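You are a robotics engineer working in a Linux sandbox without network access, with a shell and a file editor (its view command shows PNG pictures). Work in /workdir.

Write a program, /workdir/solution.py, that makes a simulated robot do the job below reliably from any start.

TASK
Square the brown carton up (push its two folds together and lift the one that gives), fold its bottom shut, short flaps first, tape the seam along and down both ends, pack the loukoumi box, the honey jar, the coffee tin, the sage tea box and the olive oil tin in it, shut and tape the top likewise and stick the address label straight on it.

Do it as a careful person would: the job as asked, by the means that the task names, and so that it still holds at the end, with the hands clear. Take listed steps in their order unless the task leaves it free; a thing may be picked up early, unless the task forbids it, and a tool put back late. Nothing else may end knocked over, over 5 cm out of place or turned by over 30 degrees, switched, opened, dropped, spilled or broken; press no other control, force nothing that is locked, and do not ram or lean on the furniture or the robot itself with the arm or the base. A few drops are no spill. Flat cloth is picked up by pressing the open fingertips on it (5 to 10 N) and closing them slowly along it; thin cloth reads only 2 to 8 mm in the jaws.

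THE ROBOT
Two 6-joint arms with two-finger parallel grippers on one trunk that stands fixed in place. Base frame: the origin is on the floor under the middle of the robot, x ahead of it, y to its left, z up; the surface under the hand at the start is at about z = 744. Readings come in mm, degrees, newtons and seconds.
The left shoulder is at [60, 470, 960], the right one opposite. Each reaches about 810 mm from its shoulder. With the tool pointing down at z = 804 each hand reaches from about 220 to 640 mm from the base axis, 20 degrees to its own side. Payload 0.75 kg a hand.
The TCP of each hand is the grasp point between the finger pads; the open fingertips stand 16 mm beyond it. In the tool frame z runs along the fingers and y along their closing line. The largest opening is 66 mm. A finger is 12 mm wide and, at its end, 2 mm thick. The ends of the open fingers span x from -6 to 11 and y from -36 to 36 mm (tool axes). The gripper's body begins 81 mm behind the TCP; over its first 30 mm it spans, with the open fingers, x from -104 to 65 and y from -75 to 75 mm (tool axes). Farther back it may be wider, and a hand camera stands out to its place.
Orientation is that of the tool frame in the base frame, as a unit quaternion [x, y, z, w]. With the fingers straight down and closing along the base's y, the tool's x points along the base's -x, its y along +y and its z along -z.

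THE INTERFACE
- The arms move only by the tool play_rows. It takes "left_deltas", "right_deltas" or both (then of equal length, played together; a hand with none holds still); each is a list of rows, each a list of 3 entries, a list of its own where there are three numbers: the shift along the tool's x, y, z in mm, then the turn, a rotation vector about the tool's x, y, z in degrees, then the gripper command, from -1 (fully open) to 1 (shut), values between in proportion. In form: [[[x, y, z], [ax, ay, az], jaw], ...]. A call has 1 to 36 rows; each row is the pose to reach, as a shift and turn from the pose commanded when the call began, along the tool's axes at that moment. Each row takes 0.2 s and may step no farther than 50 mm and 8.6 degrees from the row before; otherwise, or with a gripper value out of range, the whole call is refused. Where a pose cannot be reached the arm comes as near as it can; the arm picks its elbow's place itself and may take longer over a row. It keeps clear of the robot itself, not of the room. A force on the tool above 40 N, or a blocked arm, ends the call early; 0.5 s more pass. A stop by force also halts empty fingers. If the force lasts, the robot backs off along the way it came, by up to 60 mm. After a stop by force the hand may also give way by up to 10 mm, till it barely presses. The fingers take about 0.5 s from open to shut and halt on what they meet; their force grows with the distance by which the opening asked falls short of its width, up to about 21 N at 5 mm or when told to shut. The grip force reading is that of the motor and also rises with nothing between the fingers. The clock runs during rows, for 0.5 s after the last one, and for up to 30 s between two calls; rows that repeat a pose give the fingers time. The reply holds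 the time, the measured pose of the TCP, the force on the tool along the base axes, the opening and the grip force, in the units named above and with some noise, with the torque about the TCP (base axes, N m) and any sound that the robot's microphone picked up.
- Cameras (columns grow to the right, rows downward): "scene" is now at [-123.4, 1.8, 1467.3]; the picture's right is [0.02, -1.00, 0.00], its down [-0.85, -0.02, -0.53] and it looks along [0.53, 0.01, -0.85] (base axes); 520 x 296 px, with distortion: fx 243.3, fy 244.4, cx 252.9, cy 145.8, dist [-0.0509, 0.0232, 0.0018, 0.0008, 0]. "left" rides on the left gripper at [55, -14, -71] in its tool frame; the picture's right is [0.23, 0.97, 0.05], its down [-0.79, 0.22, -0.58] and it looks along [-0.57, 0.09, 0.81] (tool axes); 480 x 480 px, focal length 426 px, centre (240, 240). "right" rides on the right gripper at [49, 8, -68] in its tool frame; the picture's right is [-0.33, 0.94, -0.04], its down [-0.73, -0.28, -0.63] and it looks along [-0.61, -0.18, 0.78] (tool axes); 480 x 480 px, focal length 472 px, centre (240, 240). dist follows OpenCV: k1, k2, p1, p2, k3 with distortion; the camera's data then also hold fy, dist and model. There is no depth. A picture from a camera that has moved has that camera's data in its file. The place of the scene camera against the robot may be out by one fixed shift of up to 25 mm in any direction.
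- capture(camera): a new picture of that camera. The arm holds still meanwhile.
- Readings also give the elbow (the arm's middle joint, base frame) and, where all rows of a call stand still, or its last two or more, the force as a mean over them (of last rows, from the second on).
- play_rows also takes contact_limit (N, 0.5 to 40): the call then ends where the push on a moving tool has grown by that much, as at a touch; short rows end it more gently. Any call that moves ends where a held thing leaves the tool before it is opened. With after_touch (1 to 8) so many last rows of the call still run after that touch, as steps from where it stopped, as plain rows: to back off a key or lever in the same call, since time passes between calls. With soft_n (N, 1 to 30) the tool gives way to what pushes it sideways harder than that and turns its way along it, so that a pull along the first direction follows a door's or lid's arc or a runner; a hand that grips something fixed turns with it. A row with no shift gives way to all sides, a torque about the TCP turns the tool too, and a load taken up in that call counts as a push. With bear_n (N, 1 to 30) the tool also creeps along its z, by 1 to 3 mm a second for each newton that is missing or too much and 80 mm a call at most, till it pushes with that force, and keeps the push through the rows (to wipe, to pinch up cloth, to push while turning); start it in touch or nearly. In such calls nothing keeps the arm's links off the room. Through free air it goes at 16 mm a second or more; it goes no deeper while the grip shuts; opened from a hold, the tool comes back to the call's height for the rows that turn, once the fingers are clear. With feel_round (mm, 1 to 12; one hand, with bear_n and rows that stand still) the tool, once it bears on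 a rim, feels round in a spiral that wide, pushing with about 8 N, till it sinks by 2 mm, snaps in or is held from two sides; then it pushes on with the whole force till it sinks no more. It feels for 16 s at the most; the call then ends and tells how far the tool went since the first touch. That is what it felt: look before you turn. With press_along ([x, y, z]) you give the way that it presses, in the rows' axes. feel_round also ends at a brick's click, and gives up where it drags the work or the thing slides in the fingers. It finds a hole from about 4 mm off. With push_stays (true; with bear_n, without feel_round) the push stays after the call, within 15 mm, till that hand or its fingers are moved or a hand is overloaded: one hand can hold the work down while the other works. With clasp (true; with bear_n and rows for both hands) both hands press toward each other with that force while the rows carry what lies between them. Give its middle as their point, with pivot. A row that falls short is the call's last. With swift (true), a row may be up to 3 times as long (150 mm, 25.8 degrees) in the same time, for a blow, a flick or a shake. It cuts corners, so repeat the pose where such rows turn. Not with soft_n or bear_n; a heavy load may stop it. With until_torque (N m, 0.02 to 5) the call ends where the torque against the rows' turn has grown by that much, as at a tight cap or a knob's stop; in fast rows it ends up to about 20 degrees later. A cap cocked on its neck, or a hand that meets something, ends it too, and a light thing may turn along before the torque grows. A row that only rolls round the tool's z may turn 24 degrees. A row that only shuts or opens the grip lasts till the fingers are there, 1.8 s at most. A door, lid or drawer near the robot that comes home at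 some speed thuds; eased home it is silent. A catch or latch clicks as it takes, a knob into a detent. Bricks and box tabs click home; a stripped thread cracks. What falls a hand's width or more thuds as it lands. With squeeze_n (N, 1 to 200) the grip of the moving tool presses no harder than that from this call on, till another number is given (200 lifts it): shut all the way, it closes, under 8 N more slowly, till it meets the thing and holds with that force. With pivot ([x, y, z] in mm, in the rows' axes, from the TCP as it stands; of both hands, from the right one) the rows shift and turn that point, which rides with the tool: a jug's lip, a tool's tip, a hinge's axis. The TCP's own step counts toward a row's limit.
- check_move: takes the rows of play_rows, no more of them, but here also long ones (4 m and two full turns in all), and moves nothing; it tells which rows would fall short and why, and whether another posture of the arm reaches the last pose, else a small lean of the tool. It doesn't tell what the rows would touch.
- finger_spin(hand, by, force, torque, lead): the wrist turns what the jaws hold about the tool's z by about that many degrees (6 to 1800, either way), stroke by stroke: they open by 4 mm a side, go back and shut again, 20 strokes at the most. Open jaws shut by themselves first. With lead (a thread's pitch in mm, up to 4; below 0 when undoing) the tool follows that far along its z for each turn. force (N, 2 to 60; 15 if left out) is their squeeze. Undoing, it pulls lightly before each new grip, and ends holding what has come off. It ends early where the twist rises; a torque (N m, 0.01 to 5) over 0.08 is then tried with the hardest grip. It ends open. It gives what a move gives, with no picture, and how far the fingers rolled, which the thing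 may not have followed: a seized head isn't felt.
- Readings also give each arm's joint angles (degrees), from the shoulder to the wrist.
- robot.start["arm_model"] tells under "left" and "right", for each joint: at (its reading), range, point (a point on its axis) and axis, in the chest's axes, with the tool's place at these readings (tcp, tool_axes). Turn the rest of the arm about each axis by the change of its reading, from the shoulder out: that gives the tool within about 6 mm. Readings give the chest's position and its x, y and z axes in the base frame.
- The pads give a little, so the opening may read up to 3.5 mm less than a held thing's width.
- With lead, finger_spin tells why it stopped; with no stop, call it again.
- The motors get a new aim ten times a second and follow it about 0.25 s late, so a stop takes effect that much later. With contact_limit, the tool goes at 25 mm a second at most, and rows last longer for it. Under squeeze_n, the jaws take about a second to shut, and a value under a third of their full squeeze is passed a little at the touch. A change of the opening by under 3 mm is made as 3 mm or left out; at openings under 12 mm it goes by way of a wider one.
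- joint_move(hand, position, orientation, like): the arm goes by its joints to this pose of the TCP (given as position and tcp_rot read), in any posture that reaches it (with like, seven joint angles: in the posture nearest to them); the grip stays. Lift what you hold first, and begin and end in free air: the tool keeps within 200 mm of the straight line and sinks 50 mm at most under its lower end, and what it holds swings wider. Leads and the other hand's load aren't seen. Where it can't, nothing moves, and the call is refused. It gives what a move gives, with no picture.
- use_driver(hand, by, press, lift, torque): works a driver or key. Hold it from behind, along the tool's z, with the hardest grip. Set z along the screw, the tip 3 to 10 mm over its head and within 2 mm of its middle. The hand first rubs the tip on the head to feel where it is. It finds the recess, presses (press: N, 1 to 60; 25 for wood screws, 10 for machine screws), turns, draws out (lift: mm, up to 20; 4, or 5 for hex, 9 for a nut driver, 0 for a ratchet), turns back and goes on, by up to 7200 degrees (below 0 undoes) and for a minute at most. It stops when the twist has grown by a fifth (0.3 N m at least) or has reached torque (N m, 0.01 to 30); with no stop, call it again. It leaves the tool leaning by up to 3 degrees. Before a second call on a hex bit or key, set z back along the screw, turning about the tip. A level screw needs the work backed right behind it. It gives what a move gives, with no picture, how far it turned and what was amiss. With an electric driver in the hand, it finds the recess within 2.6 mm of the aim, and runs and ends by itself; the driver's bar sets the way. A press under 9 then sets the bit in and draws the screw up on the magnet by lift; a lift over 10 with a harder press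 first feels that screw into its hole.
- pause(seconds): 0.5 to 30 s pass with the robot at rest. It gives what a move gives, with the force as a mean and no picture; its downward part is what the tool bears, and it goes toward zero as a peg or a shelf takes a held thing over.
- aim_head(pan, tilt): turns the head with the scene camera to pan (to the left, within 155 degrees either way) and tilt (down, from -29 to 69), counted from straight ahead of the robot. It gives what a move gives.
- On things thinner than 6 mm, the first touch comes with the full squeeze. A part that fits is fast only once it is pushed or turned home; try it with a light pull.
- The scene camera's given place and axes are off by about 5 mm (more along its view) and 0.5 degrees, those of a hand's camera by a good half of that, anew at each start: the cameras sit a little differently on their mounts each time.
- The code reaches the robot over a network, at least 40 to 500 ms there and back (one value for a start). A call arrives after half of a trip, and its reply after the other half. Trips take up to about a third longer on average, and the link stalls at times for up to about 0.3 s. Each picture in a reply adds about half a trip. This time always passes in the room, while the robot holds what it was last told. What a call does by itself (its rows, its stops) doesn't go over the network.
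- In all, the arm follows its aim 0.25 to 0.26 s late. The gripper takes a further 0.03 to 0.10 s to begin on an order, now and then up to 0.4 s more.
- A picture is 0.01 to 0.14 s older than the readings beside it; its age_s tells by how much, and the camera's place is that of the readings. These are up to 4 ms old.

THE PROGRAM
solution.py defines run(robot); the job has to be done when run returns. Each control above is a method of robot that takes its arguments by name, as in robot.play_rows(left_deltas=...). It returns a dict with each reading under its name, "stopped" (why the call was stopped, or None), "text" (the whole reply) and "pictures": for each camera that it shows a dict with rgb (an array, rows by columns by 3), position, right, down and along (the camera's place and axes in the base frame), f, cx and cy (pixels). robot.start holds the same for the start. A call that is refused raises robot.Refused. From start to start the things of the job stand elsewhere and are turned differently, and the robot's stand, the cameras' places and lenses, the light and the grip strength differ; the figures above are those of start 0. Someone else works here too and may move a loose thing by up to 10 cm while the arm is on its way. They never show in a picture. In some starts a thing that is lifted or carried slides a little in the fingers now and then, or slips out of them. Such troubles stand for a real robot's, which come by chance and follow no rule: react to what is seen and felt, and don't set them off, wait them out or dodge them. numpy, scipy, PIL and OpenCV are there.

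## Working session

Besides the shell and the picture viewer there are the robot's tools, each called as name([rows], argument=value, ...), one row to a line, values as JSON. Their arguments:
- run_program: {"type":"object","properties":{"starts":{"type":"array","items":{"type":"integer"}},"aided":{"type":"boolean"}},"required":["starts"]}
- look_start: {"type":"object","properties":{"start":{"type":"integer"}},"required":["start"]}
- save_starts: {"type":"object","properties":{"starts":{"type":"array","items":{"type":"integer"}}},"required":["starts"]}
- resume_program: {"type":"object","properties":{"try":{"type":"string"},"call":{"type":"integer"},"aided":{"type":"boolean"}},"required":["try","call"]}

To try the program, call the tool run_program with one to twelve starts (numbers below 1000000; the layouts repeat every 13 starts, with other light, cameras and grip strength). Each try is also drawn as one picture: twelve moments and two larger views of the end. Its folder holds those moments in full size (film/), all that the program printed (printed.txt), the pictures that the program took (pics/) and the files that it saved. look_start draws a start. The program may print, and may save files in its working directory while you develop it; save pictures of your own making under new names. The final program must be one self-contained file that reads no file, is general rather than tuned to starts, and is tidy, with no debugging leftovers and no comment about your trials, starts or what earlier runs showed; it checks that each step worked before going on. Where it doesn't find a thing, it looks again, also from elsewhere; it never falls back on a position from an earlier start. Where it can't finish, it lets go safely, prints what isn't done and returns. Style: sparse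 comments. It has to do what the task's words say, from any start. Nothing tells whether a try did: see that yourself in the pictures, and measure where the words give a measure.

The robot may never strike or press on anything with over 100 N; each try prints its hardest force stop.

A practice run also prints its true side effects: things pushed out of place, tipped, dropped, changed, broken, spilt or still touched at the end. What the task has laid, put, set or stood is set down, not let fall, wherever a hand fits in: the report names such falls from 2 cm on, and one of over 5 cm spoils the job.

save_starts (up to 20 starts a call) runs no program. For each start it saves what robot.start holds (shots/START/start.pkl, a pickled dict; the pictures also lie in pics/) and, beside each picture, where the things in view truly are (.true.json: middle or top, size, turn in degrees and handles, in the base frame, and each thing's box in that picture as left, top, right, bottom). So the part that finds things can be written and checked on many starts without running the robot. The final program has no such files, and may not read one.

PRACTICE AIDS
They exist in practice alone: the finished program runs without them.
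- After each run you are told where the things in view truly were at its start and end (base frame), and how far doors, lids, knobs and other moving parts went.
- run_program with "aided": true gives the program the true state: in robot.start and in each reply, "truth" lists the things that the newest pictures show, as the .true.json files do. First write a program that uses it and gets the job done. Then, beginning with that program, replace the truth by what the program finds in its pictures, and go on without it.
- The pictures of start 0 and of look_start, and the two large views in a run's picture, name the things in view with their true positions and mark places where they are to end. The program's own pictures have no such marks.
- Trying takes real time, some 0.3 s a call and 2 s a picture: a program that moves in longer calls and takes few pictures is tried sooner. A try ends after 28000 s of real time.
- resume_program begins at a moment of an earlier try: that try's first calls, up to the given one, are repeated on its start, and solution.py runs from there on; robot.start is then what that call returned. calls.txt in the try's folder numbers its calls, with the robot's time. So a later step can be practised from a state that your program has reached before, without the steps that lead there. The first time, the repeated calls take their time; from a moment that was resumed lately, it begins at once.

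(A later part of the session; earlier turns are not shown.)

```bash
cd /workdir && cat src/fit.py src/sight.py
```

```text
# ---------------------------------------------------------------- fitting shapes to pictures

# Log red/green, log blue/green and log brightness, counted from the table's: means, then spreads.
PAINTS = {"table": (0, 0, -.1, .045, .05, .3), "brown": (.38, -.55, 0, .075, .14, .5),
          "orange": (.62, -.95, .1, .09, .26, .5), "red": (1.1, -.15, -.2, .24, .2, .6),
          "pink": (.5, -.05, .3, .12, .06, .5), "gold": (.23, -.55, .4, .06, .2, .3),
          "yellow": (.27, -1.3, .3, .08, .2, .5), "green": (-.3, -.5, -.6, .15, .2, .6),
          "white": (.11, -.1, .6, .04, .055, .17), "glare": (.03, -.1, .68, .05, .09, .1),
          "maroon": (.65, -.05, -.9, .16, .11, .3)}


def tones(rgb):
    r, g, b = np.moveaxis(np.log(cv2.GaussianBlur(rgb.astype(np.float32), (0, 0), 0.6) + 25), 2, 0)
    return np.dstack([r - g, b - g, np.maximum(np.maximum(r, g), b)])


def painted(view, paints):
    """For each pixel, how likely it has one of these paints."""
    def unlike(paint):
        mean, spread = np.float32(PAINTS[paint]).reshape(2, 3)
        return (((view.tones - mean) / spread) ** 2).sum(2)

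    if paints not in view.maps:
        rival = 10 if "table" in paints else np.minimum(unlike("table"), 10)
        view.maps[paints] = 0.5 + 0.5 * np.tanh((rival - np.min([unlike(p) for p in paints], 0)) / 4)
    return view.maps[paints]


def pick(image, pixels):
    """The image's values at an array of pixels; zero outside."""
    flat = np.clip(pixels, -9, 9999).reshape(-1, 1, 2).astype(np.float32)
    parts = [cv2.remap(image.astype(np.float32, copy=False), flat[k:k + 30000], None, cv2.INTER_LINEAR)
             for k in range(0, len(flat), 30000)]
    return np.concatenate(parts).reshape(*pixels.shape[:-1], *image.shape[2:])


def corners(p, R, size, sides=4):
    """The corners of a box or, with more sides, of a cylinder."""
    a = (np.arange(2 * sides) + 0.5) * 360 / sides
    ring = np.column_stack([cosd(a), sind(a)]) * (2 ** 0.5 if sides == 4 else 1.01)
    return p + (np.column_stack([ring, np.repeat([-1, 1], sides)]) * np.asarray(size) / 2) @ R.T


class Model:
    """shape(x) gives the corners of convex parts; x is expected within spread of its first value."""

    def __init__(self, shape, x, spread, *paints):
        self.shape, self.paints, self.spread = shape, paints, vec(*spread)
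        self.x, self.mean = vec(*x), vec(*x)
        self.hits = self.tries = 0

    @property
    def match(self):
        return self.hits / (self.tries + 3)

    def points(self, x):
        return np.vstack(self.shape(x))


def outline(view, parts):
    """Places on the outline, as weights of the corners, and their outward normals."""
    mask, first, spans, pixels = np.zeros(view.free.shape, np.uint8), 0, [], view.project(np.vstack(parts))
    for part in parts:
        u = pixels[first:first + len(part)]
        if ((part - view.p) @ view.R[:, 2]).min() > 25:
            hull = cv2.convexHull(u.astype(np.float32), returnPoints=False)[:, 0]
            cv2.fillConvexPoly(mask, u[hull].round().astype(np.int32), 1)
            ends = np.r_[0, np.cumsum(np.linalg.norm(u[np.roll(hull, -1)] - u[hull], axis=1))]
            at = np.interp(np.arange(1, ends[-1], 6 if view.hand else 1.5), ends, np.arange(len(ends)))
            k = at.astype(int)
            spans += zip(first + hull[k], first + np.roll(hull, -1)[k], at - k)
        first += len(part)
    if not spans:
        return np.zeros((0, first)), np.zeros((0, 2))
    i, j, t = map(np.array, zip(*spans))
    way = pixels[j] - pixels[i]
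    at, normal = pixels[i] + t[:, None] * way, way[:, ::-1] * [1, -1] / np.linalg.norm(way, axis=1, keepdims=True)
    ok = (pick(mask, at + 2 * normal) < 0.2) & (pick(view.free, at) > 0.99)
    every = np.eye(first)
    return every[i[ok]] * (1 - t[ok, None]) + every[j[ok]] * t[ok, None], normal[ok]


def edges(view, model, reach):
    """Where the paint ends, within reach (mm) of the outline: corner weights, normals, pixels, places tried."""
    parts = model.shape(model.x)
    weights, normal = outline(view, parts)
    if not len(normal):
        return weights, normal, normal, 0
    points = np.vstack(parts)
    at = weights @ view.project(points)
    n = int(np.clip(reach * view.focal[0] / norm(points.mean(0) - view.p), 2, 60)) + 4
    steps, rows = np.arange(-n, n + 1.0), np.arange(len(at))
    line = at[:, None] + steps[:, None] * normal[:, None]
    paint, free = pick(painted(view, model.paints), line), pick(view.free, line)
    drop = cv2.filter2D(paint, -1, np.float32([[1, 1, 1, 0, -1, -1, -1]]) / 3) * cv2.erode(free, np.ones((1, 7)))
    run = np.cumsum((paint - 0.35) * free, 1)
    beyond = (np.maximum.accumulate(run[:, ::-1], 1)[:, ::-1] - run) / n
    best = 4 + (drop * (1 - 0.4 * (steps / n) ** 2) - 2 * beyond)[:, 4:-4].argmax(1)
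    near = pick(view.rgb, line[rows[:, None], best[:, None] + np.arange(-4, 5)])
    slope = np.maximum(np.einsum("nkc,nc->nk", near[:, :-2] - near[:, 2:], near[:, 1] - near[:, -2]), 0)
    peak = 1 + slope[:, 1:-1].argmax(1)
    a, b, c = (slope[rows, peak + k] for k in (-1, 0, 1))
    offset = steps[best] + peak - 3 + np.clip((c - a) / np.maximum(4 * b - 2 * a - 2 * c, 1), -1, 1)
    ok = (drop - beyond)[rows, best] > 0.42
    return weights[ok], normal[ok], (at + offset[:, None] * normal)[ok], len(at)


def fit(models, views, reaches=(14, 10, 7, 5, 3, 3), cameras=None):
    """Fits the models' outlines; cameras, if given, is refined along with them."""
    sizes = np.cumsum([0] + [len(m.x) for m in models])
    own = sizes[-1]
    for reach in reaches:
        H = np.diag(np.r_[np.concatenate([m.spread ** -2 for m in models]), np.zeros(len(cameras.x) if cameras else 0)])
        g = np.r_[np.concatenate([(m.x - m.mean) / m.spread ** 2 for m in models]), np.zeros(len(H) - own)]
        if cameras:
            H[own:, own:], g[own:] = cameras.sure, cameras.sure @ (cameras.x - cameras.mean)
        nudged = [cameras.nudged(v) if cameras else ([], []) for v in views]
        for m, first in zip(models, sizes):
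            points = m.points(m.x)
            moved = np.array([m.points(m.x + 0.01 * e) for e in np.eye(len(m.x))])
            m.hits = m.tries = 0
            for v, (columns, others) in zip(views, nudged):
                weights, normal, seen, tries = edges(v, m, reach)
                u = v.project(points)
                r = ((weights @ u - seen) * normal).sum(1)
                rates = np.array([*v.project(moved.reshape(-1, 3)).reshape(len(m.x), -1, 2),
                                  *[o.project(points) for o in others]]) - u
                J = 100 * ((weights @ rates) * normal).sum(2)
                zoom = v.focal[0] / np.linalg.norm(weights @ points - v.p, axis=1)
                w = (0.5 if v.hand else 2) / (1 + (r / (0.5 + 0.25 * reach * zoom)) ** 2) / (1 if cameras else 1 + zoom ** 3)
                k = np.r_[first:first + len(m.x), own + np.array(columns, int)]
                H[np.ix_(k, k)] += (J * w) @ J.T
                g[k] += (J * w) @ r
                m.hits, m.tries = m.hits + (np.abs(r) < 0.7 + 1.5 * zoom).sum(), m.tries + tries
        step = -np.linalg.solve(H, g)
        for m, first in zip(models, sizes):
            m.x = m.x + step[first:first + len(m.x)]
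        if cameras:
            cameras.x = cameras.x + step[own:]
            cameras.place(views)


def likely_places(model, views, xs, ys, turns):
    """Values of x, which begins with place and yaw, at which the model has more of its paint than around."""
    shifts, shares = grid(xs, ys), []
    for turn in turns:
        parts = model.shape(model.x + turn * (np.arange(len(model.x)) == 2))
        inner = np.vstack([p.mean(0) + k * (p[::1 + len(p) // 9] - p.mean(0))
                           for p in parts for k in ((0.7,) if np.ptp(p, axis=0).max() < 350 else (0.3, 0.6, 0.8, 0.93))])
        places = (np.column_stack([shifts, np.zeros(len(shifts))])[:, None] + inner).reshape(-1, 3)
        yes, count = 0, 0.5 * len(inner)
        for v in views:
            u = v.project(places).reshape(len(shifts), -1, 2)
            yes = yes + pick(v.free * painted(v, model.paints), u).sum(1) * (1 if v.hand else 2)
            count = count + pick(0.3 + 0.7 * v.free, u).sum(1) * (1 if v.hand else 2)
        shares.append(yes / count)
    share = np.max(shares, 0).reshape(len(xs), -1).astype(np.float32)
    span = int(1.5 * np.ptp(inner[:, :2], axis=0).max() / (xs[1] - xs[0])) | 1
    merit = (share - 0.7 * cv2.morphologyEx(share, cv2.MORPH_OPEN, np.ones((span, span)))).ravel()
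    while merit.max() > 0.05:
        k = merit.argmax()
        merit[np.linalg.norm(shifts - shifts[k], axis=1) < 35] = 0
        yield model.x + np.r_[shifts[k], turns[np.argmax(shares, 0)[k]], np.zeros(len(model.x) - 3)]


def find(model, views, xs, ys, turns=(0,), spins=(0,), reaches=(26, 20, 14, 10, 7, 5, 3)):
    """Fits the model at the likeliest places, in each of the spins, till its outline is there."""
    best = copy(model)
    for _, x in zip(range(8), likely_places(model, views, xs, ys, turns)):
        for spin in spins:
            m = copy(model)
            m.x = m.mean = x + spin * (np.arange(len(x)) == 2)
            fit([m], views, reaches)
            best = max(best, m, key=lambda k: k.match - 0.002 * norm((k.x - k.mean) / k.spread) ** 2)
        if best.match > 0.55:
            break
    return best


def without(views, parts):
    """The views with these convex parts blanked out."""
    views = [copy(v) for v in views]
    for v in views:
        mask = np.zeros(v.free.shape, np.uint8)
        for part in parts:
            if ((part - v.p) @ v.R[:, 2]).min() > 10:
                cv2.fillConvexPoly(mask, cv2.convexHull(v.project(part).round().astype(np.int32)), 1)
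        v.free = v.free & (cv2.dilate(mask, np.ones((3, 3))) == 0)
    return views


def grid(*axes):
    return np.array(list(product(*axes)), float)


class Cameras:
    """Both arms' trims, then the scene camera's shift and turn."""

    def __init__(self, trims, covariance):
        self.x = self.mean = np.r_[trims.ravel(), np.zeros(6)]
        self.sure = np.diag(np.r_[np.tile(SPREAD, 2), [15.0] * 3, [0.5] * 3] ** -2)
        self.sure[:-6, :-6] = 0.7 * self.sure[:-6, :-6] + 0.3 * np.linalg.inv(covariance)

    def columns(self, hand):
        n = len(SPREAD)
        return np.arange(*{"left": (0, n), "right": (n, 2 * n), None: (2 * n, 2 * n + 6)}[hand])

    def place(self, views):
        for v in views:
            v.place(self.x[self.columns(v.hand)])

    def nudged(self, view):
        k = self.columns(view.hand)
        return k, [copy(view).place(self.x[k] + 0.01 * e) for e in np.eye(len(k))]


# Usual size and paints.
GOODS = {"loukoumi box": ((100, 52, 33), "pink"), "honey jar": ((53, 53, 64), "gold", "orange"),
         "coffee tin": ((55, 55, 72), "red", "maroon", "white", "glare"), "sage tea box": ((62, 42, 70), "yellow"),
         "olive oil tin": ((52, 34, 72), "green")}
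GUN, LABEL = "red tape gun", "address label"
GUN_BLOCKS = [((35, 5), (112, 120, 58)), ((115, -40), (80, 55, 58)), ((-88, -16.5), (134, 26, 34))]
GUN_BALLS = [(138, -52, 15, 14), (138, -52, 43, 14), (35, 8.5, 29, 56), (95, -30, 29, 30), (-40, -16.5, 29, 18)]
FRINGE = 1.7    # by which things are larger than their paint


def gun_parts(p, R):
    return [corners(p + R @ vec(35, 8.5, 29), R, (108, 108, 48), 24), corners(p + R @ vec(-90, -16.5, 29), R, (125, 22, 30))]


def thing_model(thing, slack=0.001):
    """Also has thing(x); slack is the share by which the size may differ."""
    def moved(x):
        size = x[[3, 3 if thing.round else 4, 5]]
        if thing.name not in GOODS:
            return thing.at((*x[:2], thing.p[2] + x[5] - thing.size[2]), x[2])
        return Thing(thing.name, (*x[:2], thing.p[2] + (x[5] - thing.size[2]) / 2), 0 if thing.round else x[2], size)

    def shape(x):
        t = moved(x)
        if t.name == GUN:
            return gun_parts(t.p - 29 * Z, turn_z(t.yaw))
        return [corners(t.p, turn_z(t.yaw), t.size - FRINGE * (t.name in GOODS), 20 if t.round else 4)]

    spread = slack * (thing.size if thing.name in GOODS else np.full(3, 60))
    paints = {GUN: ("orange", "red"), LABEL: ("white", "glare")}.get(thing.name) or GOODS[thing.name][1:]
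    model = Model(shape, [*thing.p[:2], thing.yaw, *thing.size], [30, 30, 30, *spread], *paints)
    model.thing = moved
    return model


def leaflet_model(table):
    def shape(x):
        R = turn_z(x[2]) @ turn_y(29)
        return [corners(vec(*x[:2], table) + 151 * R[:, 2], R, (2, 420, 302))]

    return Model(shape, [0, 0, 0], [40, 40, 20], "white")


def carton_parts(c):
    return [corners(b.p, b.R, 2 * b.half) for b in c.boxes()]


def carton_model(c, opening, flaps=(0.1,) * 4, height=0.02):
    """Also has carton(x); opening and flaps are how far these may differ from c."""
    def carton(x):
        k = c.but({(wall, HEAD): x[5 + wall] for wall in range(4)}, x[4])
        return k.moved(k.middle + x[[0, 1, 3]], turn_z(x[2]))

    model = Model(lambda x: carton_parts(carton(x)),
                  [0, 0, 0, 0, c.opening, *[c.flaps[wall, HEAD] for wall in range(4)]],
                  [30, 30, 15, height, opening, *flaps], "brown")
    model.carton = carton
    return model


# ---------------------------------------------------------------- looking

# Postures from which the hands see the table with their joints spread widely.
SURVEY = {"left": [(-11, -29, 129, 15, 68, -82), (2, 7, 119, 52, 76, -38), (-6, 1, 123, -103, -26, -7),
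                   (37, 40, 75, -88, -20, -14), (57, -41, 154, -65, 44, -9), (44, 5, 96, -39, 48, -19),
                   (53, 0, 93, -41, 81, -78), (49, 7, 119, 8, -20, -158), (69, 53, 45, -49, 97, -160),
                   (74, 40, 69, -91, 80, -22), (64, 32, 73, -10, 58, 75), (15, 1, 93, 44, 82, 77)],
          "right": [(-41, 10, 128, 45, 94, -19), (3, -6, 115, -26, 56, -117), (30, 34, 55, 7, 65, -114),
                    (69, 51, 48, -64, 101, -157), (52, -8, 97, -40, 86, -74), (48, 7, 134, -62, 80, 30),
                    (37, 6, 89, 9, 50, 66), (29, -4, 142, -82, -48, 158), (-15, 1, 130, 78, 48, 135),
                    (8, -10, 102, 46, 82, 78), (-31, -1, 118, 61, 67, 33), (-18, 12, 103, 74, 87, 3)]}


def clear_of_arms(view, arms):
    """The pixels that the robot and what it holds do not cover."""
    mask = np.zeros(view.free.shape, np.uint8)
    for arm in arms:
        centres, radii, _ = arm_balls(arm, arm.true_q, arm.width)
        depth = (centres - view.p) @ view.R[:, 2]
        sizes = (radii + (5 if view.hand == arm.name else 13)) * view.focal[0] / np.maximum(depth, 1)
        for u, size in zip(view.project(centres)[depth > radii + 8], sizes[depth > radii + 8]):
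            cv2.circle(mask, tuple(u.round().astype(int).tolist()), int(size) + 1, 1, -1)
    if not view.hand:
        cv2.fillPoly(mask, [view.project([(x, y * side, 830) for x, side in ((155, 1), (-20, -1))
                                          for y in range(-700, 701, 100)]).round().astype(np.int32)], 1)
    return mask == 0


class Sight(Planner):
    def __init__(self, robot):
        super().__init__(robot)
        self.cameras = self.carton = self.gun = None
        self.blue, self.things, self.clutter = {}, {}, np.zeros((0, 2))

    def look(self, arm=None):
        view = super().look(arm)
        if self.cameras:
            self.cameras.place([view])
            view.tones = tones(view.rgb) - self.blue[view.hand]
        view.free = clear_of_arms(view, self.arms)
        return view

    def tour(self):
        self.table = 744.0
        self.room = {"low": [Box((500, 0, 770), np.eye(3), (900, 2400, 160))],
                     "far": [Box((850, 0, 880), np.eye(3), (420, 2400, 270))]}
        for arm in self.arms:
            self.park(arm, jaw=OPEN)
        self.call("aim_head", pan=-9, tilt=50)
        views = []
        for arm in self.arms:
            for q in SURVEY[arm.name]:
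                self.travel(arm, vec(*q))
                views.append(self.look(arm))
            self.park(arm)
        return views + [self.look()]

    def survey(self):
        views = self.tour()
        found = adjust(views[:-1], feature_tracks(views[:-1]))
        expect(found, "the hand cameras show too little to calibrate the arms")
        self.cameras = Cameras(*found[:2])
        self.take_stock(views)
        for arm in self.arms:
            arm.trim = self.cameras.x[self.cameras.columns(arm.name)]
            self.jump(arm, arm.aim.p, arm.aim.R, arm.solve(arm.aim.p, arm.aim.R, arm.aim_q))

    def take_stock(self, views):
        """Finds the table's colour and all things, and trues the cameras on them."""
        middle = grid(range(330, 720, 8), range(-620, 380, 8), [self.table])
        for hand in ("left", "right", None):
            seen = np.vstack([pick(tones(v.rgb) * v.free[..., None], v.project(middle)) for v in views if v.hand == hand])
            seen = seen[seen[:, 2] > 4.3]
            cool = seen[:, 1] - seen[:, 0]
            self.blue[hand] = np.median(seen[cool > np.percentile(cool, 80) - 0.12], 0)
        for v in views:
            v.tones = tones(v.rgb) - self.blue[v.hand]
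        flat = find(carton_model(Carton((400, -150, self.table + BOARD), turn_z(-90), 2.7), 0.1, height=10), views[::2],
                    range(-160, 200, 20), range(-140, 160, 20), range(-40, 41, 8), reaches=(35, 25, 18, 12, 8, 5))
        fit([flat], views, (30, 20, 12, 8), self.cameras)
        expect(flat.match > 0.3, "the carton is not to be seen")
        self.table = flat.carton(flat.x).p[2] - BOARD
        rest = without(views, flat.shape(flat.x))
        models = [self.search(name, rest) for name in (GUN, LABEL, *GOODS)]
        models = [m for m in models if m.match > 0.35]
        fit([flat, *models], views, (8, 5, 4, 3), self.cameras)
        self.carton = flat.carton(flat.x)
        self.table = self.carton.p[2] - BOARD
        leaflet = find(leaflet_model(self.table), rest, range(560, 1060, 20), range(-500, 200, 20), range(-24, 25, 12),
                       reaches=(80, 60, 45, 30, 18, 12, 8))
        R = turn_z(leaflet.x[2]) @ turn_y(29)
        self.room = {"leaflet": [Box(vec(*leaflet.x[:2], self.table) + R @ vec(60, 0, 151), R, (140, 450, 320))]}
        for m in models:
            self.note(m.thing(m.x))
        self.map_table(views)
        return flat, leaflet, models

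    def search(self, name, views):
        """Looks for a thing wherever such a thing may be."""
        size = {GUN: (307, 125, 58), LABEL: (76, 114, 0.2)}.get(name) or GOODS[name][0]
        size = self.things[name].size if name in self.things else size
        model = thing_model(Thing(name, (0, 0, self.table + (75.5 if name == LABEL else size[2] / 2)), 0, size),
                            0.001 if name in self.things else 0.06)
        if name == GUN:
            return find(model, views, range(230, 780, 16), range(-780, -330, 16), range(-84, 109, 12), range(-60, 61, 20))
        if name == LABEL:
            return find(model, views, range(350, 800, 10), range(-120, 400, 10), range(-135, -44, 15))
        return find(model, views, range(200, 800, 8), range(-260, 520, 8), spins=range(0, 180, 180 if size[0] == size[1] else 30))

    def note(self, thing):
        R = turn_z(thing.yaw)
        self.things[thing.name], self.room[thing.name] = thing, [thing.box()]
        if thing.name == GUN:
            self.room[GUN] = [Box(thing.p + R @ vec(*at, 0), R, size) for at, size in GUN_BLOCKS]
        if thing.name == LABEL:
            self.room["feeder"] = [Box(thing.p + R @ vec(0, 25.5, -38.5), R, (120, 118, 74))]
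        return thing

    def map_table(self, views):
        """Notes the places at which there is no table, or something unknown on it."""
        xs, ys = range(100, 1000, 10), range(-1000, 800, 10)
        places = grid(xs, ys, [self.table])
        seen = np.array([pick(v.free, v.project(places)) * (1 if v.hand else 2) for v in views])
        blue = np.array([pick(painted(v, ("table",)), v.project(places)) for v in views])
        bare = ((seen * blue).sum(0) > 0.4 * seen.sum(0) + 0.1).reshape(len(xs), -1).astype(np.uint8)
        _, parts, stats, _ = cv2.connectedComponentsWithStats(cv2.morphologyEx(bare, cv2.MORPH_OPEN, np.ones((4, 4))))
        large = 1 + np.flatnonzero(stats[1:, 4] > 0.25 * stats[1:, 4].max())
        top = cv2.fillConvexPoly(0 * bare, cv2.convexHull(cv2.findNonZero(np.isin(parts, large).astype(np.uint8))), 1)
        known = (distance(places, self.obstacles() + self.carton.boxes()) < 60).reshape(bare.shape)
        strange = cv2.morphologyEx(((bare == 0) & ~known).astype(np.uint8), cv2.MORPH_OPEN, np.ones((3, 3)))
        self.clutter = places[((top == 0) | (strange > 0)).ravel(), :2]

    def table_at(self, p):
        return np.linalg.norm(self.clutter - p[:2], axis=1).min() - 5

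    def room_at(self, p):
        return min(self.table_at(p), distance(p, self.obstacles()))

    def glance(self, target, radius):
        """Pictures from the head and from each hand that faces the target."""
        views = [self.look()]
        for arm in self.arms:
            to = (target - arm.p) @ arm.R - arm.mount[0]
            if unit(to) @ arm.mount[1][:, 2] > cosd(24 + np.degrees(np.arctan2(radius, norm(to)))):
                views.append(self.look(arm))
        return views

    def others(self, name=None):
        """The shapes of what stands on the table, but for one thing."""
        models = [thing_model(thing) for key, thing in self.things.items() if key != name and key in self.room]
        return [part for m in models for part in m.shape(m.x)]

    def see_carton(self, opening=1.5):
        c = self.carton
        flaps = [0.1 if c.flaps[wall, HEAD] > 89.5 else 0.6 + abs(c.flaps[wall, HEAD]) / 12 for wall in range(4)]
        model, views = carton_model(c, opening, flaps), without(self.glance(c.middle, 110), self.others())
        best = copy(model)
        fit([best], views, (26, 20, 14, 10, 7, 5, 3))
        if best.match < 0.6:
            span = range(-140, 141, 14)
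            best = max(best, find(model, views, span, span, range(-30, 31, 10)), key=lambda m: m.match)
        expect(best.match > 0.45, "the carton is not as expected")
        self.carton = best.carton(best.x)
        return self.carton

    def see_thing(self, name):
        """Where the thing is now; if it has been moved, the hands have a closer look."""
        if name in self.things:
            model = thing_model(self.things[name])
            fit([model], without([self.look()], carton_parts(self.carton)), (12, 8, 5))
            if model.match > 0.4 and norm((model.x - model.mean)[:2]) < 6 or model.tries < 12:
                return self.note(self.things[name])
        return self.seek(name)

    def seek(self, name):
        boxes, views = self.carton.boxes() + [Box((500, 0, self.table), np.eye(3), (900, 2000, 160))], []
        self.room.pop(name, None)
        for arm in self.arms:
            self.park(arm, self.carton.boxes(), OPEN)
        views.append(self.look())
        for sight in ([], [(400, 250), (600, 200)], [(400, -100), (600, -100), (450, -550)]):
            for x, y in sight:
                at = vec(x, y, self.table)
                views.append(self.peek(self.left if y > 0 else self.right, at + vec(-90, 0, 380), at, boxes))
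            model = self.search(name, without(views, carton_parts(self.carton) + self.others(name)))
            if model.match > 0.25:
                at = model.thing(model.x).p
                arm = self.left if at[1] > 0 else self.right
                for side in (-40, 40):
                    eye = at + 130 * turn_z(heading(shoulder(arm.name) - at) + side)[:, 0] + 240 * Z
                    views.append(self.peek(arm, eye, at, boxes))
                self.park(arm, boxes)
                model = self.search(name, without(views, carton_parts(self.carton)))
                if model.match > 0.4:
                    return self.note(model.thing(model.x))
        raise Trouble(f"the {name} is not to be seen")

    def confirm(self, arm, thing):
        """By how much the thing lies off its noted place, as the hand above it sees it."""
        model = thing_model(thing)
        model.spread[:3] = 6
        fit([model], without([self.look(arm)], carton_parts(self.carton)), (14, 10, 6, 4, 3))
        expect(model.match > 0.3 or model.tries < 15, f"the {thing.name} is no longer there")
        return model.thing(model.x).p - thing.p

    def see_gun(self):
        """How the gun hangs in the jaws."""
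        arm, (p, R) = self.right, self.gun

        def hang(x):
            return turn_y(x[2]) @ p + vec(x[0], 0, x[1]), turn_y(x[2]) @ R

        def shape(x):
            p, R = hang(x)
            return gun_parts(arm.p + arm.R @ p, arm.R @ R)

        model, arm.held = Model(shape, [0, 0, 0], [4, 4, 6], "orange", "red"), []
        fit([model], self.glance(model.points(model.x).mean(0), 60), (26, 20, 14, 10, 7, 5, 3))
        expect(model.match > 0.3, "the tape gun is not in the hand as expected")
        p, R = self.gun = hang(model.x)
        arm.held = [(*(p + R @ ball[:3]), ball[3]) for ball in GUN_BALLS]
```

```bash
cd /workdir && cat src/square.py src/turn.py src/pack.py
```

```text
# ---------------------------------------------------------------- squaring up

# Opening, lift of the right fold and push between the folds.
UNFOLDING = [(2, 0, 0), *[(2, lift, 8) for lift in (0, 0.7, 1.4, 2.1, 2.8, 16)], (12, 0, 15), (17, 0, 15), (26, 0, 8),
             (38, 0, 4), (52, 0, 3), (66, 0, 3), (80, 0, 3), (90, 0, 2)]
GIVEN = 11


class Squaring(Sight):
    def drag(self, goal):
        """Slides the flat carton under the right fingertips."""
        c, arm = self.carton, self.right
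        shift, by = (goal.middle - c.middle) * [1, 1, 0], wrap(goal.yaw - c.yaw)
        steps = [(0, 70, 0), (0, 12, 0), (0, 4, 7), (0.5, 4, 7), (1, 4, 7), (1, 12, 0), (1, 70, 0)]
        options = [[tip_at(vec(*(c.middle + t * shift)[:2], self.table + 4 + up), leaning(0, toward + t * by),
                           push=push * (0.5 * (t > 0) * shift / (norm(shift) + 5) - Z)) for t, up, push in steps]
                   for toward in range(0, 360, 30)]
        self.move(arm, *self.approach(arm, options, touched(c.boxes(), 30), OPEN), step=7, turn=2)
        self.park(arm, goal.boxes())
        self.carton = goal
        self.see_carton(0.1)

    def plan_unfolding(self, vigour):
        """The fingers rest on the table so that their corners meet the folds at the height of the creases."""
        c, plans = self.carton, []
        a, b, _ = c.R.T

        def stage(slide, opening):
            k = c.but(opening=opening)
            return k.moved(k.middle + np.interp(opening, (50, 88), (0, slide)) * a)

        def stop(n, slide, opening, lift, push, out=0, up=0):
            tilt = np.interp(opening, (50, 88), (25, 46))
            at = stage(slide, opening).p - (123 + 0.7 * out) * a + n * b
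            up += 9 * sind(tilt) - 1 + 3 * (opening > 50)
            return tip_at(vec(*at[:2], self.table + up), leaning(tilt, c.yaw), jaw_for(44),
                          (push + vigour * (push > 10)) * a - 5 * (push > 5) * Z)

        def ram(n, slide, tilt, roll, opening, lift, push, out=0, up=0, press=0):
            p, along, *_ = stage(slide, opening).wall(RIGHT)
            R, gape = leaning(tilt, c.yaw + 180, roll), 8.1 / sind(tilt) - 4 + 5 * (opening > 45)
            at = p + 80 * along + n * b + out * a + (lift + up - 2) * Z - (gape / 2 + 2) * np.sign(R[2, 1]) * R[:, 1]
            return tip_at(at, R, jaw_for(gape), -(push + vigour * (push > 10)) * a - press * Z)

        steps = [(2, 0, 0, 9, 95), (2, 0, 0, 9, 22), (2, 0, 0, 9), *UNFOLDING]
        for n, slide in product((-25, 0, 25), (70, 35)):
            boxes = [touched(stage(slide, s[0]).boxes(), 50) for s in steps]
            with suppress(Trouble):
                left = self.choose(self.left, [[stop(n, slide, *s) for s in steps]], boxes, 44, room=8, mate=False)
                merit = self.rating[0] + 0.3 * min(left[1][:, 2].min() - 60, 0)
                options = [[ram(n, slide, *lean, *s) for s in steps + [(93, 0, 2, 0, 0, 15)]] for lean in product((35, 29), (90, -90))]
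                right = self.choose(self.right, options, boxes + boxes[-1:], 14, vec(0, 0, 2, 2), room=8, mate=False)
                plans.append((merit + self.rating[0], {self.left: left, self.right: right}))
        expect(plans, "no room to push the carton's folds together")
        return max(plans, key=lambda plan: plan[0])[1]

    def unfold(self, vigour=0):
        c, plans = self.carton, self.plan_unfolding(vigour)
        paths = self.start_both(plans, c.boxes(), jaw_for(44))
        self.move_both({arm: ways[:1] for arm, ways in paths.items()}, step=12, free=True)
        self.move_both({arm: ways[1:3] for arm, ways in paths.items()}, step=4)
        self.move_both({arm: ways[3:2 + GIVEN] for arm, ways in paths.items()}, step=4)
        try:
            self.carton = c.but(opening=UNFOLDING[GIVEN - 1][0])
            expect(self.see_carton(4).opening > 25, "the carton's folds do not give")
        except Trouble:
            self.carton = c
            self.move_both({arm: [Way(w.p, w.R, push=0.4 * w.push) for w in ways[GIVEN:6:-1]] +
                            [back(ways[7], by, up, jaw_for(40)) for by, up in ((0, 8), (25, 8), (30, 70))] for arm, ways in paths.items()}, step=6)
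            raise
        self.move_both({arm: ways[2 + GIVEN:] for arm, ways in paths.items()}, step=6)
        fold = self.left.tip + 3 * c.R[:, 0]
        self.carton = Carton(c.p + ((fold - c.p) @ c.R[:, 0] + 120) * c.R[:, 0], c.R, 93)
        self.spy()
        left, a = self.left.aim, c.R[:, 0]
        self.move(self.left, *[Way(left.p - out * a + up * Z, left.R) for out, up in ((10, 0), (32, 2), (45, 70))], step=6)
        self.spy()
        self.see_carton(4)

    def lock(self):
        """Bends in the left short flap, which keeps the walls from springing back."""
        c, arm = self.carton, self.left
        steps = [(-35, 62), (0, 58), (35, 62), (58, 68), (78, 72), (45, 62), (10, 62), (-35, 62)]

        def on(angle, radius, height, tilt, skew, roll):
            crease, _, way, out = c.flap(LEFT, HEAD, angle)
            return tip_at(crease + radius * way + 3 * out + height * Z, leaning(tilt, c.yaw + skew, roll),
                          push=-max(0, angle - 30) / 25 * out)

        options = [[on(*step, *kind) for step in steps]
                   for kind in product((10, 40), (82, 68, 54, 42), (0, 15, 30, 45), range(0, 360, 45))]
        boxes = [c.but({(LEFT, HEAD): max(angle, 38 * (k > 4))}).boxes((LEFT, HEAD), depth=45) for k, (angle, _) in enumerate(steps)]
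        self.move(arm, *self.approach(arm, options, boxes, SHUT, room=8, least=0), step=8)
        self.spy()
        self.move(self.right, *[back(self.right.aim, by, up) for by, up in ((0, 6), (40, -15), (110, -15))], step=6)
        self.carton = c.but({(LEFT, HEAD): 36}, 81)
        self.see_carton(5)


# ---------------------------------------------------------------- moving the carton

class Handling(Squaring):
    def stand_up(self, spot, yaw):
        """Takes the lying carton by its upper flap and stands it on its foot."""
        c, arm = self.carton, self.right
        start, goal = c.middle, vec(*spot[:2], self.table + c.stand - 1)

        def turn(t):
            return turn_z(t * wrap(yaw - c.yaw)) @ rot(c.R[:, 0], -90 * t)

        def carried(w, t, high=True):
            at = start + t * (goal - start)
            return Way((vec(*at[:2], self.table + 170) if high else at) + turn(t) @ (w.p - start), turn(t) @ w.R)

        def hold(s, slant, flip, dip=0):
            crease, along, way, out = c.flap(BACK, HEAD, -dip)
            return tip_at(crease + s * along + 45 * way, frame(rot(out, slant) @ -way, y=flip * out))

        options, costs = [], []
        for s, slant, flip, dip in product((0, 25, -25), range(-10, 61, 10), (1, -1), (0, 12, 24)):
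            w, first = hold(s, slant, flip), back(hold(s, slant, flip, dip), 0, 15 - 0.9 * dip)
            down = carried(w, 1, False)
            options.append([back(first, 55), back(first, 20), hold(s, slant, flip, dip),
                            *[carried(w, t) for t in np.linspace(dip / 90, 1, 7)], down, back(down, 75)])
            costs.append(0.05 * abs(s) + 0.03 * abs(slant - 25) + 0.1 * dip)
        ways = self.approach(arm, options, [c.boxes()] + [[]] * 11, OPEN, costs=np.array(costs), room=8)
        self.move(arm, *ways[:2], step=12)
        self.jaws(arm, SHUT, 4)
        self.move(arm, *ways[2:-2], step=14, turn=4)
        self.move(arm, ways[-2], step=7)
        self.carton = c.moved(goal + Z, turn(1))
        self.see_carton(4)

    def let_go_of_flap(self):
        self.jaws(self.right, jaw_for(40))
        self.move(self.right, back(self.right.aim, 75))
        self.see_carton()

    def lay_over(self):
        """Clasps the end walls with the fingertips and lays the carton on its side, its foot toward the robot."""
        c = self.carton
        a, n, turn = c.R[:, 0], c.R[:, 2], rot(c.R[:, 0], -90)
        steps = [(0, 40, 145, 0), (0, 12, 131.5, 0), (0, 0, 131.5, 0), (0, 0, 131.5, 11),
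                 *[(t, 0, 172, 11) for t in np.linspace(0, 1, 5)], (1, 0, 83, 11), (1, 0, 84, 0), (1, 40, 110, 0)]

        def way(arm, roll, t, out, height, push):
            inward, M = -c.wall(LEFT if arm is self.left else RIGHT)[2], rot(a, -90 * t)
            R = rot(np.cross(Z, inward), 5) @ M @ leaning(90, heading(inward), roll)
            at = vec(*c.middle[:2], self.table + height) + M @ (-(124 + out) * inward - 48 * n + 18 * Z)
            return Way(at - R @ vec(2, 0, TIP), R, jaw_for(24), push * M @ inward)

        paths = {arm: self.approach(arm, [[way(arm, roll, *s) for s in steps] for roll in range(0, 360, 15)],
                                    [c.boxes()] + [[]] * (len(steps) - 1), jaw_for(24)) for arm in self.arms}
        self.move_both(paths, step=8, turn=5)
        self.carton = c.moved(vec(*c.middle[:2], self.table + 84), turn).upended()
        self.see_carton()

    def plan_slide(self, hold, shift, by):
        """Paths on which the open hands clasp the carton by opposite walls or corners and move it."""
        c, plans, merit = self.carton, {}, 0.15 * abs(by) + 3 * len(hold)
        steps = [(0, 35, 65, 0), (0, 25, 0, 0), (0, 0, 0, 0), (0, 0, 0, 7), *[(t, 0, 0, 7) for t in np.linspace(0, 1, 5)],
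                 (1, 0, 0, 7), (1, 0, 0, 0), (1, 25, 0, 0), (1, 35, 65, 0)]
        slants = ((0, 0), (0, 40), (-10, 20), (10, 20), (-22, 0), (22, 0)) if len(hold) == 2 else ((0, 0),)
        leans = [(tilt, roll, *slant) for tilt, roll, slant in product((3, 14, 25, 40, 55, 68), (0, 180), slants)]
        costs = np.array([0.1 * abs(skew) + 0.06 * follow for _, _, skew, follow in leans])
        stages = [c.moved(c.middle + t * shift, turn_z(t * by)) for t, *_ in steps]
        for arm, walls in zip(self.arms, (hold, [(wall + 2) % 4 for wall in hold])):
            outward = sum(c.wall(wall)[2] for wall in walls)
            edge = sum(c.wall(wall)[0] - c.middle for wall in walls) + BOARD * outward

            def way(tilt, roll, skew, follow, t, out, up, push):
                M, skew = turn_z(t * by), skew + np.clip(by, -follow, follow) * (0.5 - t)
                inward, out = M @ unit(-outward), out + 6 * cosd(tilt) + max(0, 0.6 * (19 - tilt))
                at = c.middle + t * shift + M @ edge + 33 * (len(hold) - 1) * turn_z(-skew) @ inward - out * inward
                return tip_at(at + (up + 22 - 0.3 * tilt) * Z, leaning(tilt, heading(inward) + skew, roll), OPEN,
                              -push * M @ unit(edge))

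            boxes = [stage.boxes(*walls, *product(walls, (HEAD, FOOT)), depth=65) for stage in stages]
            plans[arm] = self.choose(arm, [[way(*lean, *s) for s in steps] for lean in leans], boxes, 66, costs,
                                     room=8, mate=False)
            merit += self.rating[0]
        return merit, by, plans

    def slide(self, spot, by):
        """Moves the carton to the spot and turns it by as much of the angle as the hands can in one go."""
        c = self.carton
        shift = vec(*(spot - c.middle)[:2], 0)
        found = []
        holds = [[wall, (wall + 1) % 4][:n] for wall in range(4) for n in (1, 2)]
        for turn, hold in product(np.sign(by) * np.arange(min(abs(by), 90), min(abs(by), 10) - 0.1, -10), holds):
            askew = wrap(heading(sum(c.wall(wall)[2] for wall in hold)) + turn / 2 - 112)
            if abs(askew) + abs(turn) / 2 < 30 + 20 * len(hold):
                with suppress(Trouble):
                    found.append(self.plan_slide(hold, shift, turn))
        expect(found, "no way to move the carton")
        _, turn, plans = max(found, key=lambda f: f[0] + 3 * (f[1] == by))
        self.move_both(self.start_both(plans, c.boxes(), OPEN), step=12)
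        c = c.moved(c.middle + shift, turn_z(turn))
        self.carton = c.half_turned() if c.R[1, 0] > 0 else c
        return turn + wrap(self.see_carton().yaw - c.yaw, 180)

    def place(self, spot, by):
        """Turns the standing carton by this angle and brings it to the spot."""
        for _ in range(8):
            if abs(by) < 4 and norm((spot - self.carton.middle)[:2]) < 12:
                return
            by -= self.slide(spot, by)
        raise Trouble("the carton does not get to its place")


# ---------------------------------------------------------------- packing

# Where each thing goes in the carton (along, across), and the heading and tilt with which the hand fits in.
LAYOUT = {"loukoumi box": (20, 10, 124, 19), "honey jar": (-72, -39, 230, 33), "coffee tin": (8, -40, 232, 32),
          "sage tea box": (25, 36, 90, 27), "olive oil tin": (-57, 37, 123, 27)}


def grip(thing, tilt, toward):
    """The way down to a grip near the thing's top."""
    way = Way(thing.p + (thing.size[2] / 2 - 5 - 0.0022 * tilt ** 2) * Z, leaning(tilt, toward))
    return [back(way, 0, 75), back(way, 0, 35), way]


def carrying(thing, there, tilt, start, turn, height):
    """The path that takes a thing there, with its foot at this height between."""
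    take, put = grip(thing, tilt, start), grip(there, tilt, start + turn)
    a, b = take[-1].p, put[-1].p
    level = a[2] + height - thing.p[2] + thing.size[2] / 2
    over = [Way(vec(*(a + t * (b - a))[:2], level), leaning(tilt, start + t * turn)) for t in np.linspace(0, 1, 7)]
    return take + over + put


class Packing(Handling):
    def carry(self, arm, thing, plan, width, gape):
        ways, q = plan
        self.travel(arm, q[0], self.carton.boxes() + [thing.box()], OPEN)
        self.move(arm, ways[1], step=10, free=True)
        self.move(arm, ways[2], step=10)
        self.grasp(arm, thing.name, width, 8, 10 if "box" in thing.name else 200)
        self.move(arm, *ways[3:-3], step=20, free=True)
        self.move(arm, ways[-3], step=12, free=True)
        self.move(arm, *ways[-2:], step=9)
        self.jaws(arm, jaw_for(gape), squeeze_n=200)
        self.move(arm, ways[-2], ways[-3], ways[-4], step=14)

    def plan_packing(self, thing, mate=None):
        c, (s, n, toward, tilt) = self.carton, LAYOUT[thing.name]
        there = thing.at((*(c.middle + s * c.R[:, 0] + n * c.R[:, 2])[:2], self.table + 6 + thing.size[2] / 2), 0)
        options = [carrying(thing, there, tilt, start, (c.yaw + toward - start) % 360 - around, self.table + 205)
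                   for start in thing.yaw + np.arange(0, 360, 20 if thing.round else 180) for around in (0, 360)]
        return self.choose(self.right, options, c.boxes(), min(66, thing.size[1] + 20), mate=mate, room=8, least=3)

    def handovers(self, thing):
        """Free places within both hands' reach from which the right hand can pack this thing."""
        spots, places = [], []
        for x, y in product(range(240, 560, 25), range(-150, 180, 25)):
            p = vec(x, y, thing.p[2] - 1)
            room = min(self.room_at(p), distance(p, self.carton.boxes()) - 45) - thing.size[0] / 2
            if room > 8:
                spots.append((max(norm(p - shoulder(hand)) for hand in SIDE) - 2 * min(room, 45), *p))
        for (cost, *p), yaw in product(sorted(spots)[:40], range(0, 180, 180 if thing.round else 20)):
            with suppress(Trouble):
                self.plan_packing(thing.at(p, yaw), mate=False)
                places.append((thing.at(p, yaw), 0.03 * cost - self.rating[0]))
            if len(places) > (8 if thing.round else 30):
                break
        return places

    def bring_near(self, thing):
        boxes, places, plans = self.carton.boxes(), self.handovers(thing), []
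        sides = [0] if thing.round or thing.size[0] > 57 else [0, 90]
        for arm, tilt, side in product(self.arms, (12, 28, 42, 56, 70), sides):
            skews = [0] if thing.round or side or thing.size[1] > 46 else [0, -20, 20]
            starts = list(product(thing.yaw + side + np.arange(0, 360, 15 if thing.round else 180), skews))
            ends = [(there, there.yaw + side + k, cost) for there, cost in places
                    for k in range(0, 360, 30 if thing.round else 180)]
            with suppress(Trouble):
                takes = [grip(thing, tilt, start + skew) for start, skew in starts]
                costs = np.array([0.4 * abs(skew) for _, skew in starts])
                start = sum(starts[takes.index(self.choose(arm, takes, boxes, 66, costs, least=4, mate=False)[0])])
                merit = self.rating[0] - 0.1 * tilt - 0.05 * side
                paths = [carrying(thing, there, tilt, start, wrap(end - start), self.table + 100) for there, end, _ in ends]
                plan = self.choose(arm, paths, boxes, 66, np.array([e[2] for e in ends]), least=4, mate=False)
                plans.append((merit + self.rating[0], arm, plan, ends[paths.index(plan[0])][0], side))
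        expect(plans, f"no way to fetch the {thing.name}")
        _, arm, plan, there, side = max(plans, key=lambda p: p[0])
        self.park(self.other(arm), boxes)
        self.carry(arm, thing, plan, thing.size[0 if side else 1], 66)
        self.things[thing.name] = there.at(there.p + Z, there.yaw)
        self.park(self.left, boxes)

    def pack(self, name):
        thing = self.see_thing(name)
        del self.room[name]
        try:
            plan = self.plan_packing(thing)
        except Trouble:
            self.bring_near(thing)
            thing = self.see_thing(name)
            del self.room[name]
            plan = self.plan_packing(thing)
        self.carry(self.right, thing, plan, thing.size[1], thing.size[1] + 12)
        self.see_carton()

    def make_room(self):
        """Pushes the loukoumi box to the right end wall."""
        c, arm = self.carton, self.right

        def way(s, n, z, toward, tilt):
            at = vec(*(c.middle + s * c.R[:, 0] + n * c.R[:, 2])[:2], self.table + z)
            return tip_at(at, leaning(tilt, c.yaw + toward))

        ways = [way(-35, 2, 215, 30, 4), way(-35, 2, 26, 30, 4), way(-8, 2, 26, 25, 6), way(25, 0, 26, 5, 10),
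                way(66, 0, 26, 0, 26), way(35, 0, 30, 0, 20), way(30, 0, 215, 0, 20)]
        self.move(arm, *self.approach(arm, [ways], c.boxes(), jaw_for(50), least=-5), step=9)
        self.see_carton()
```

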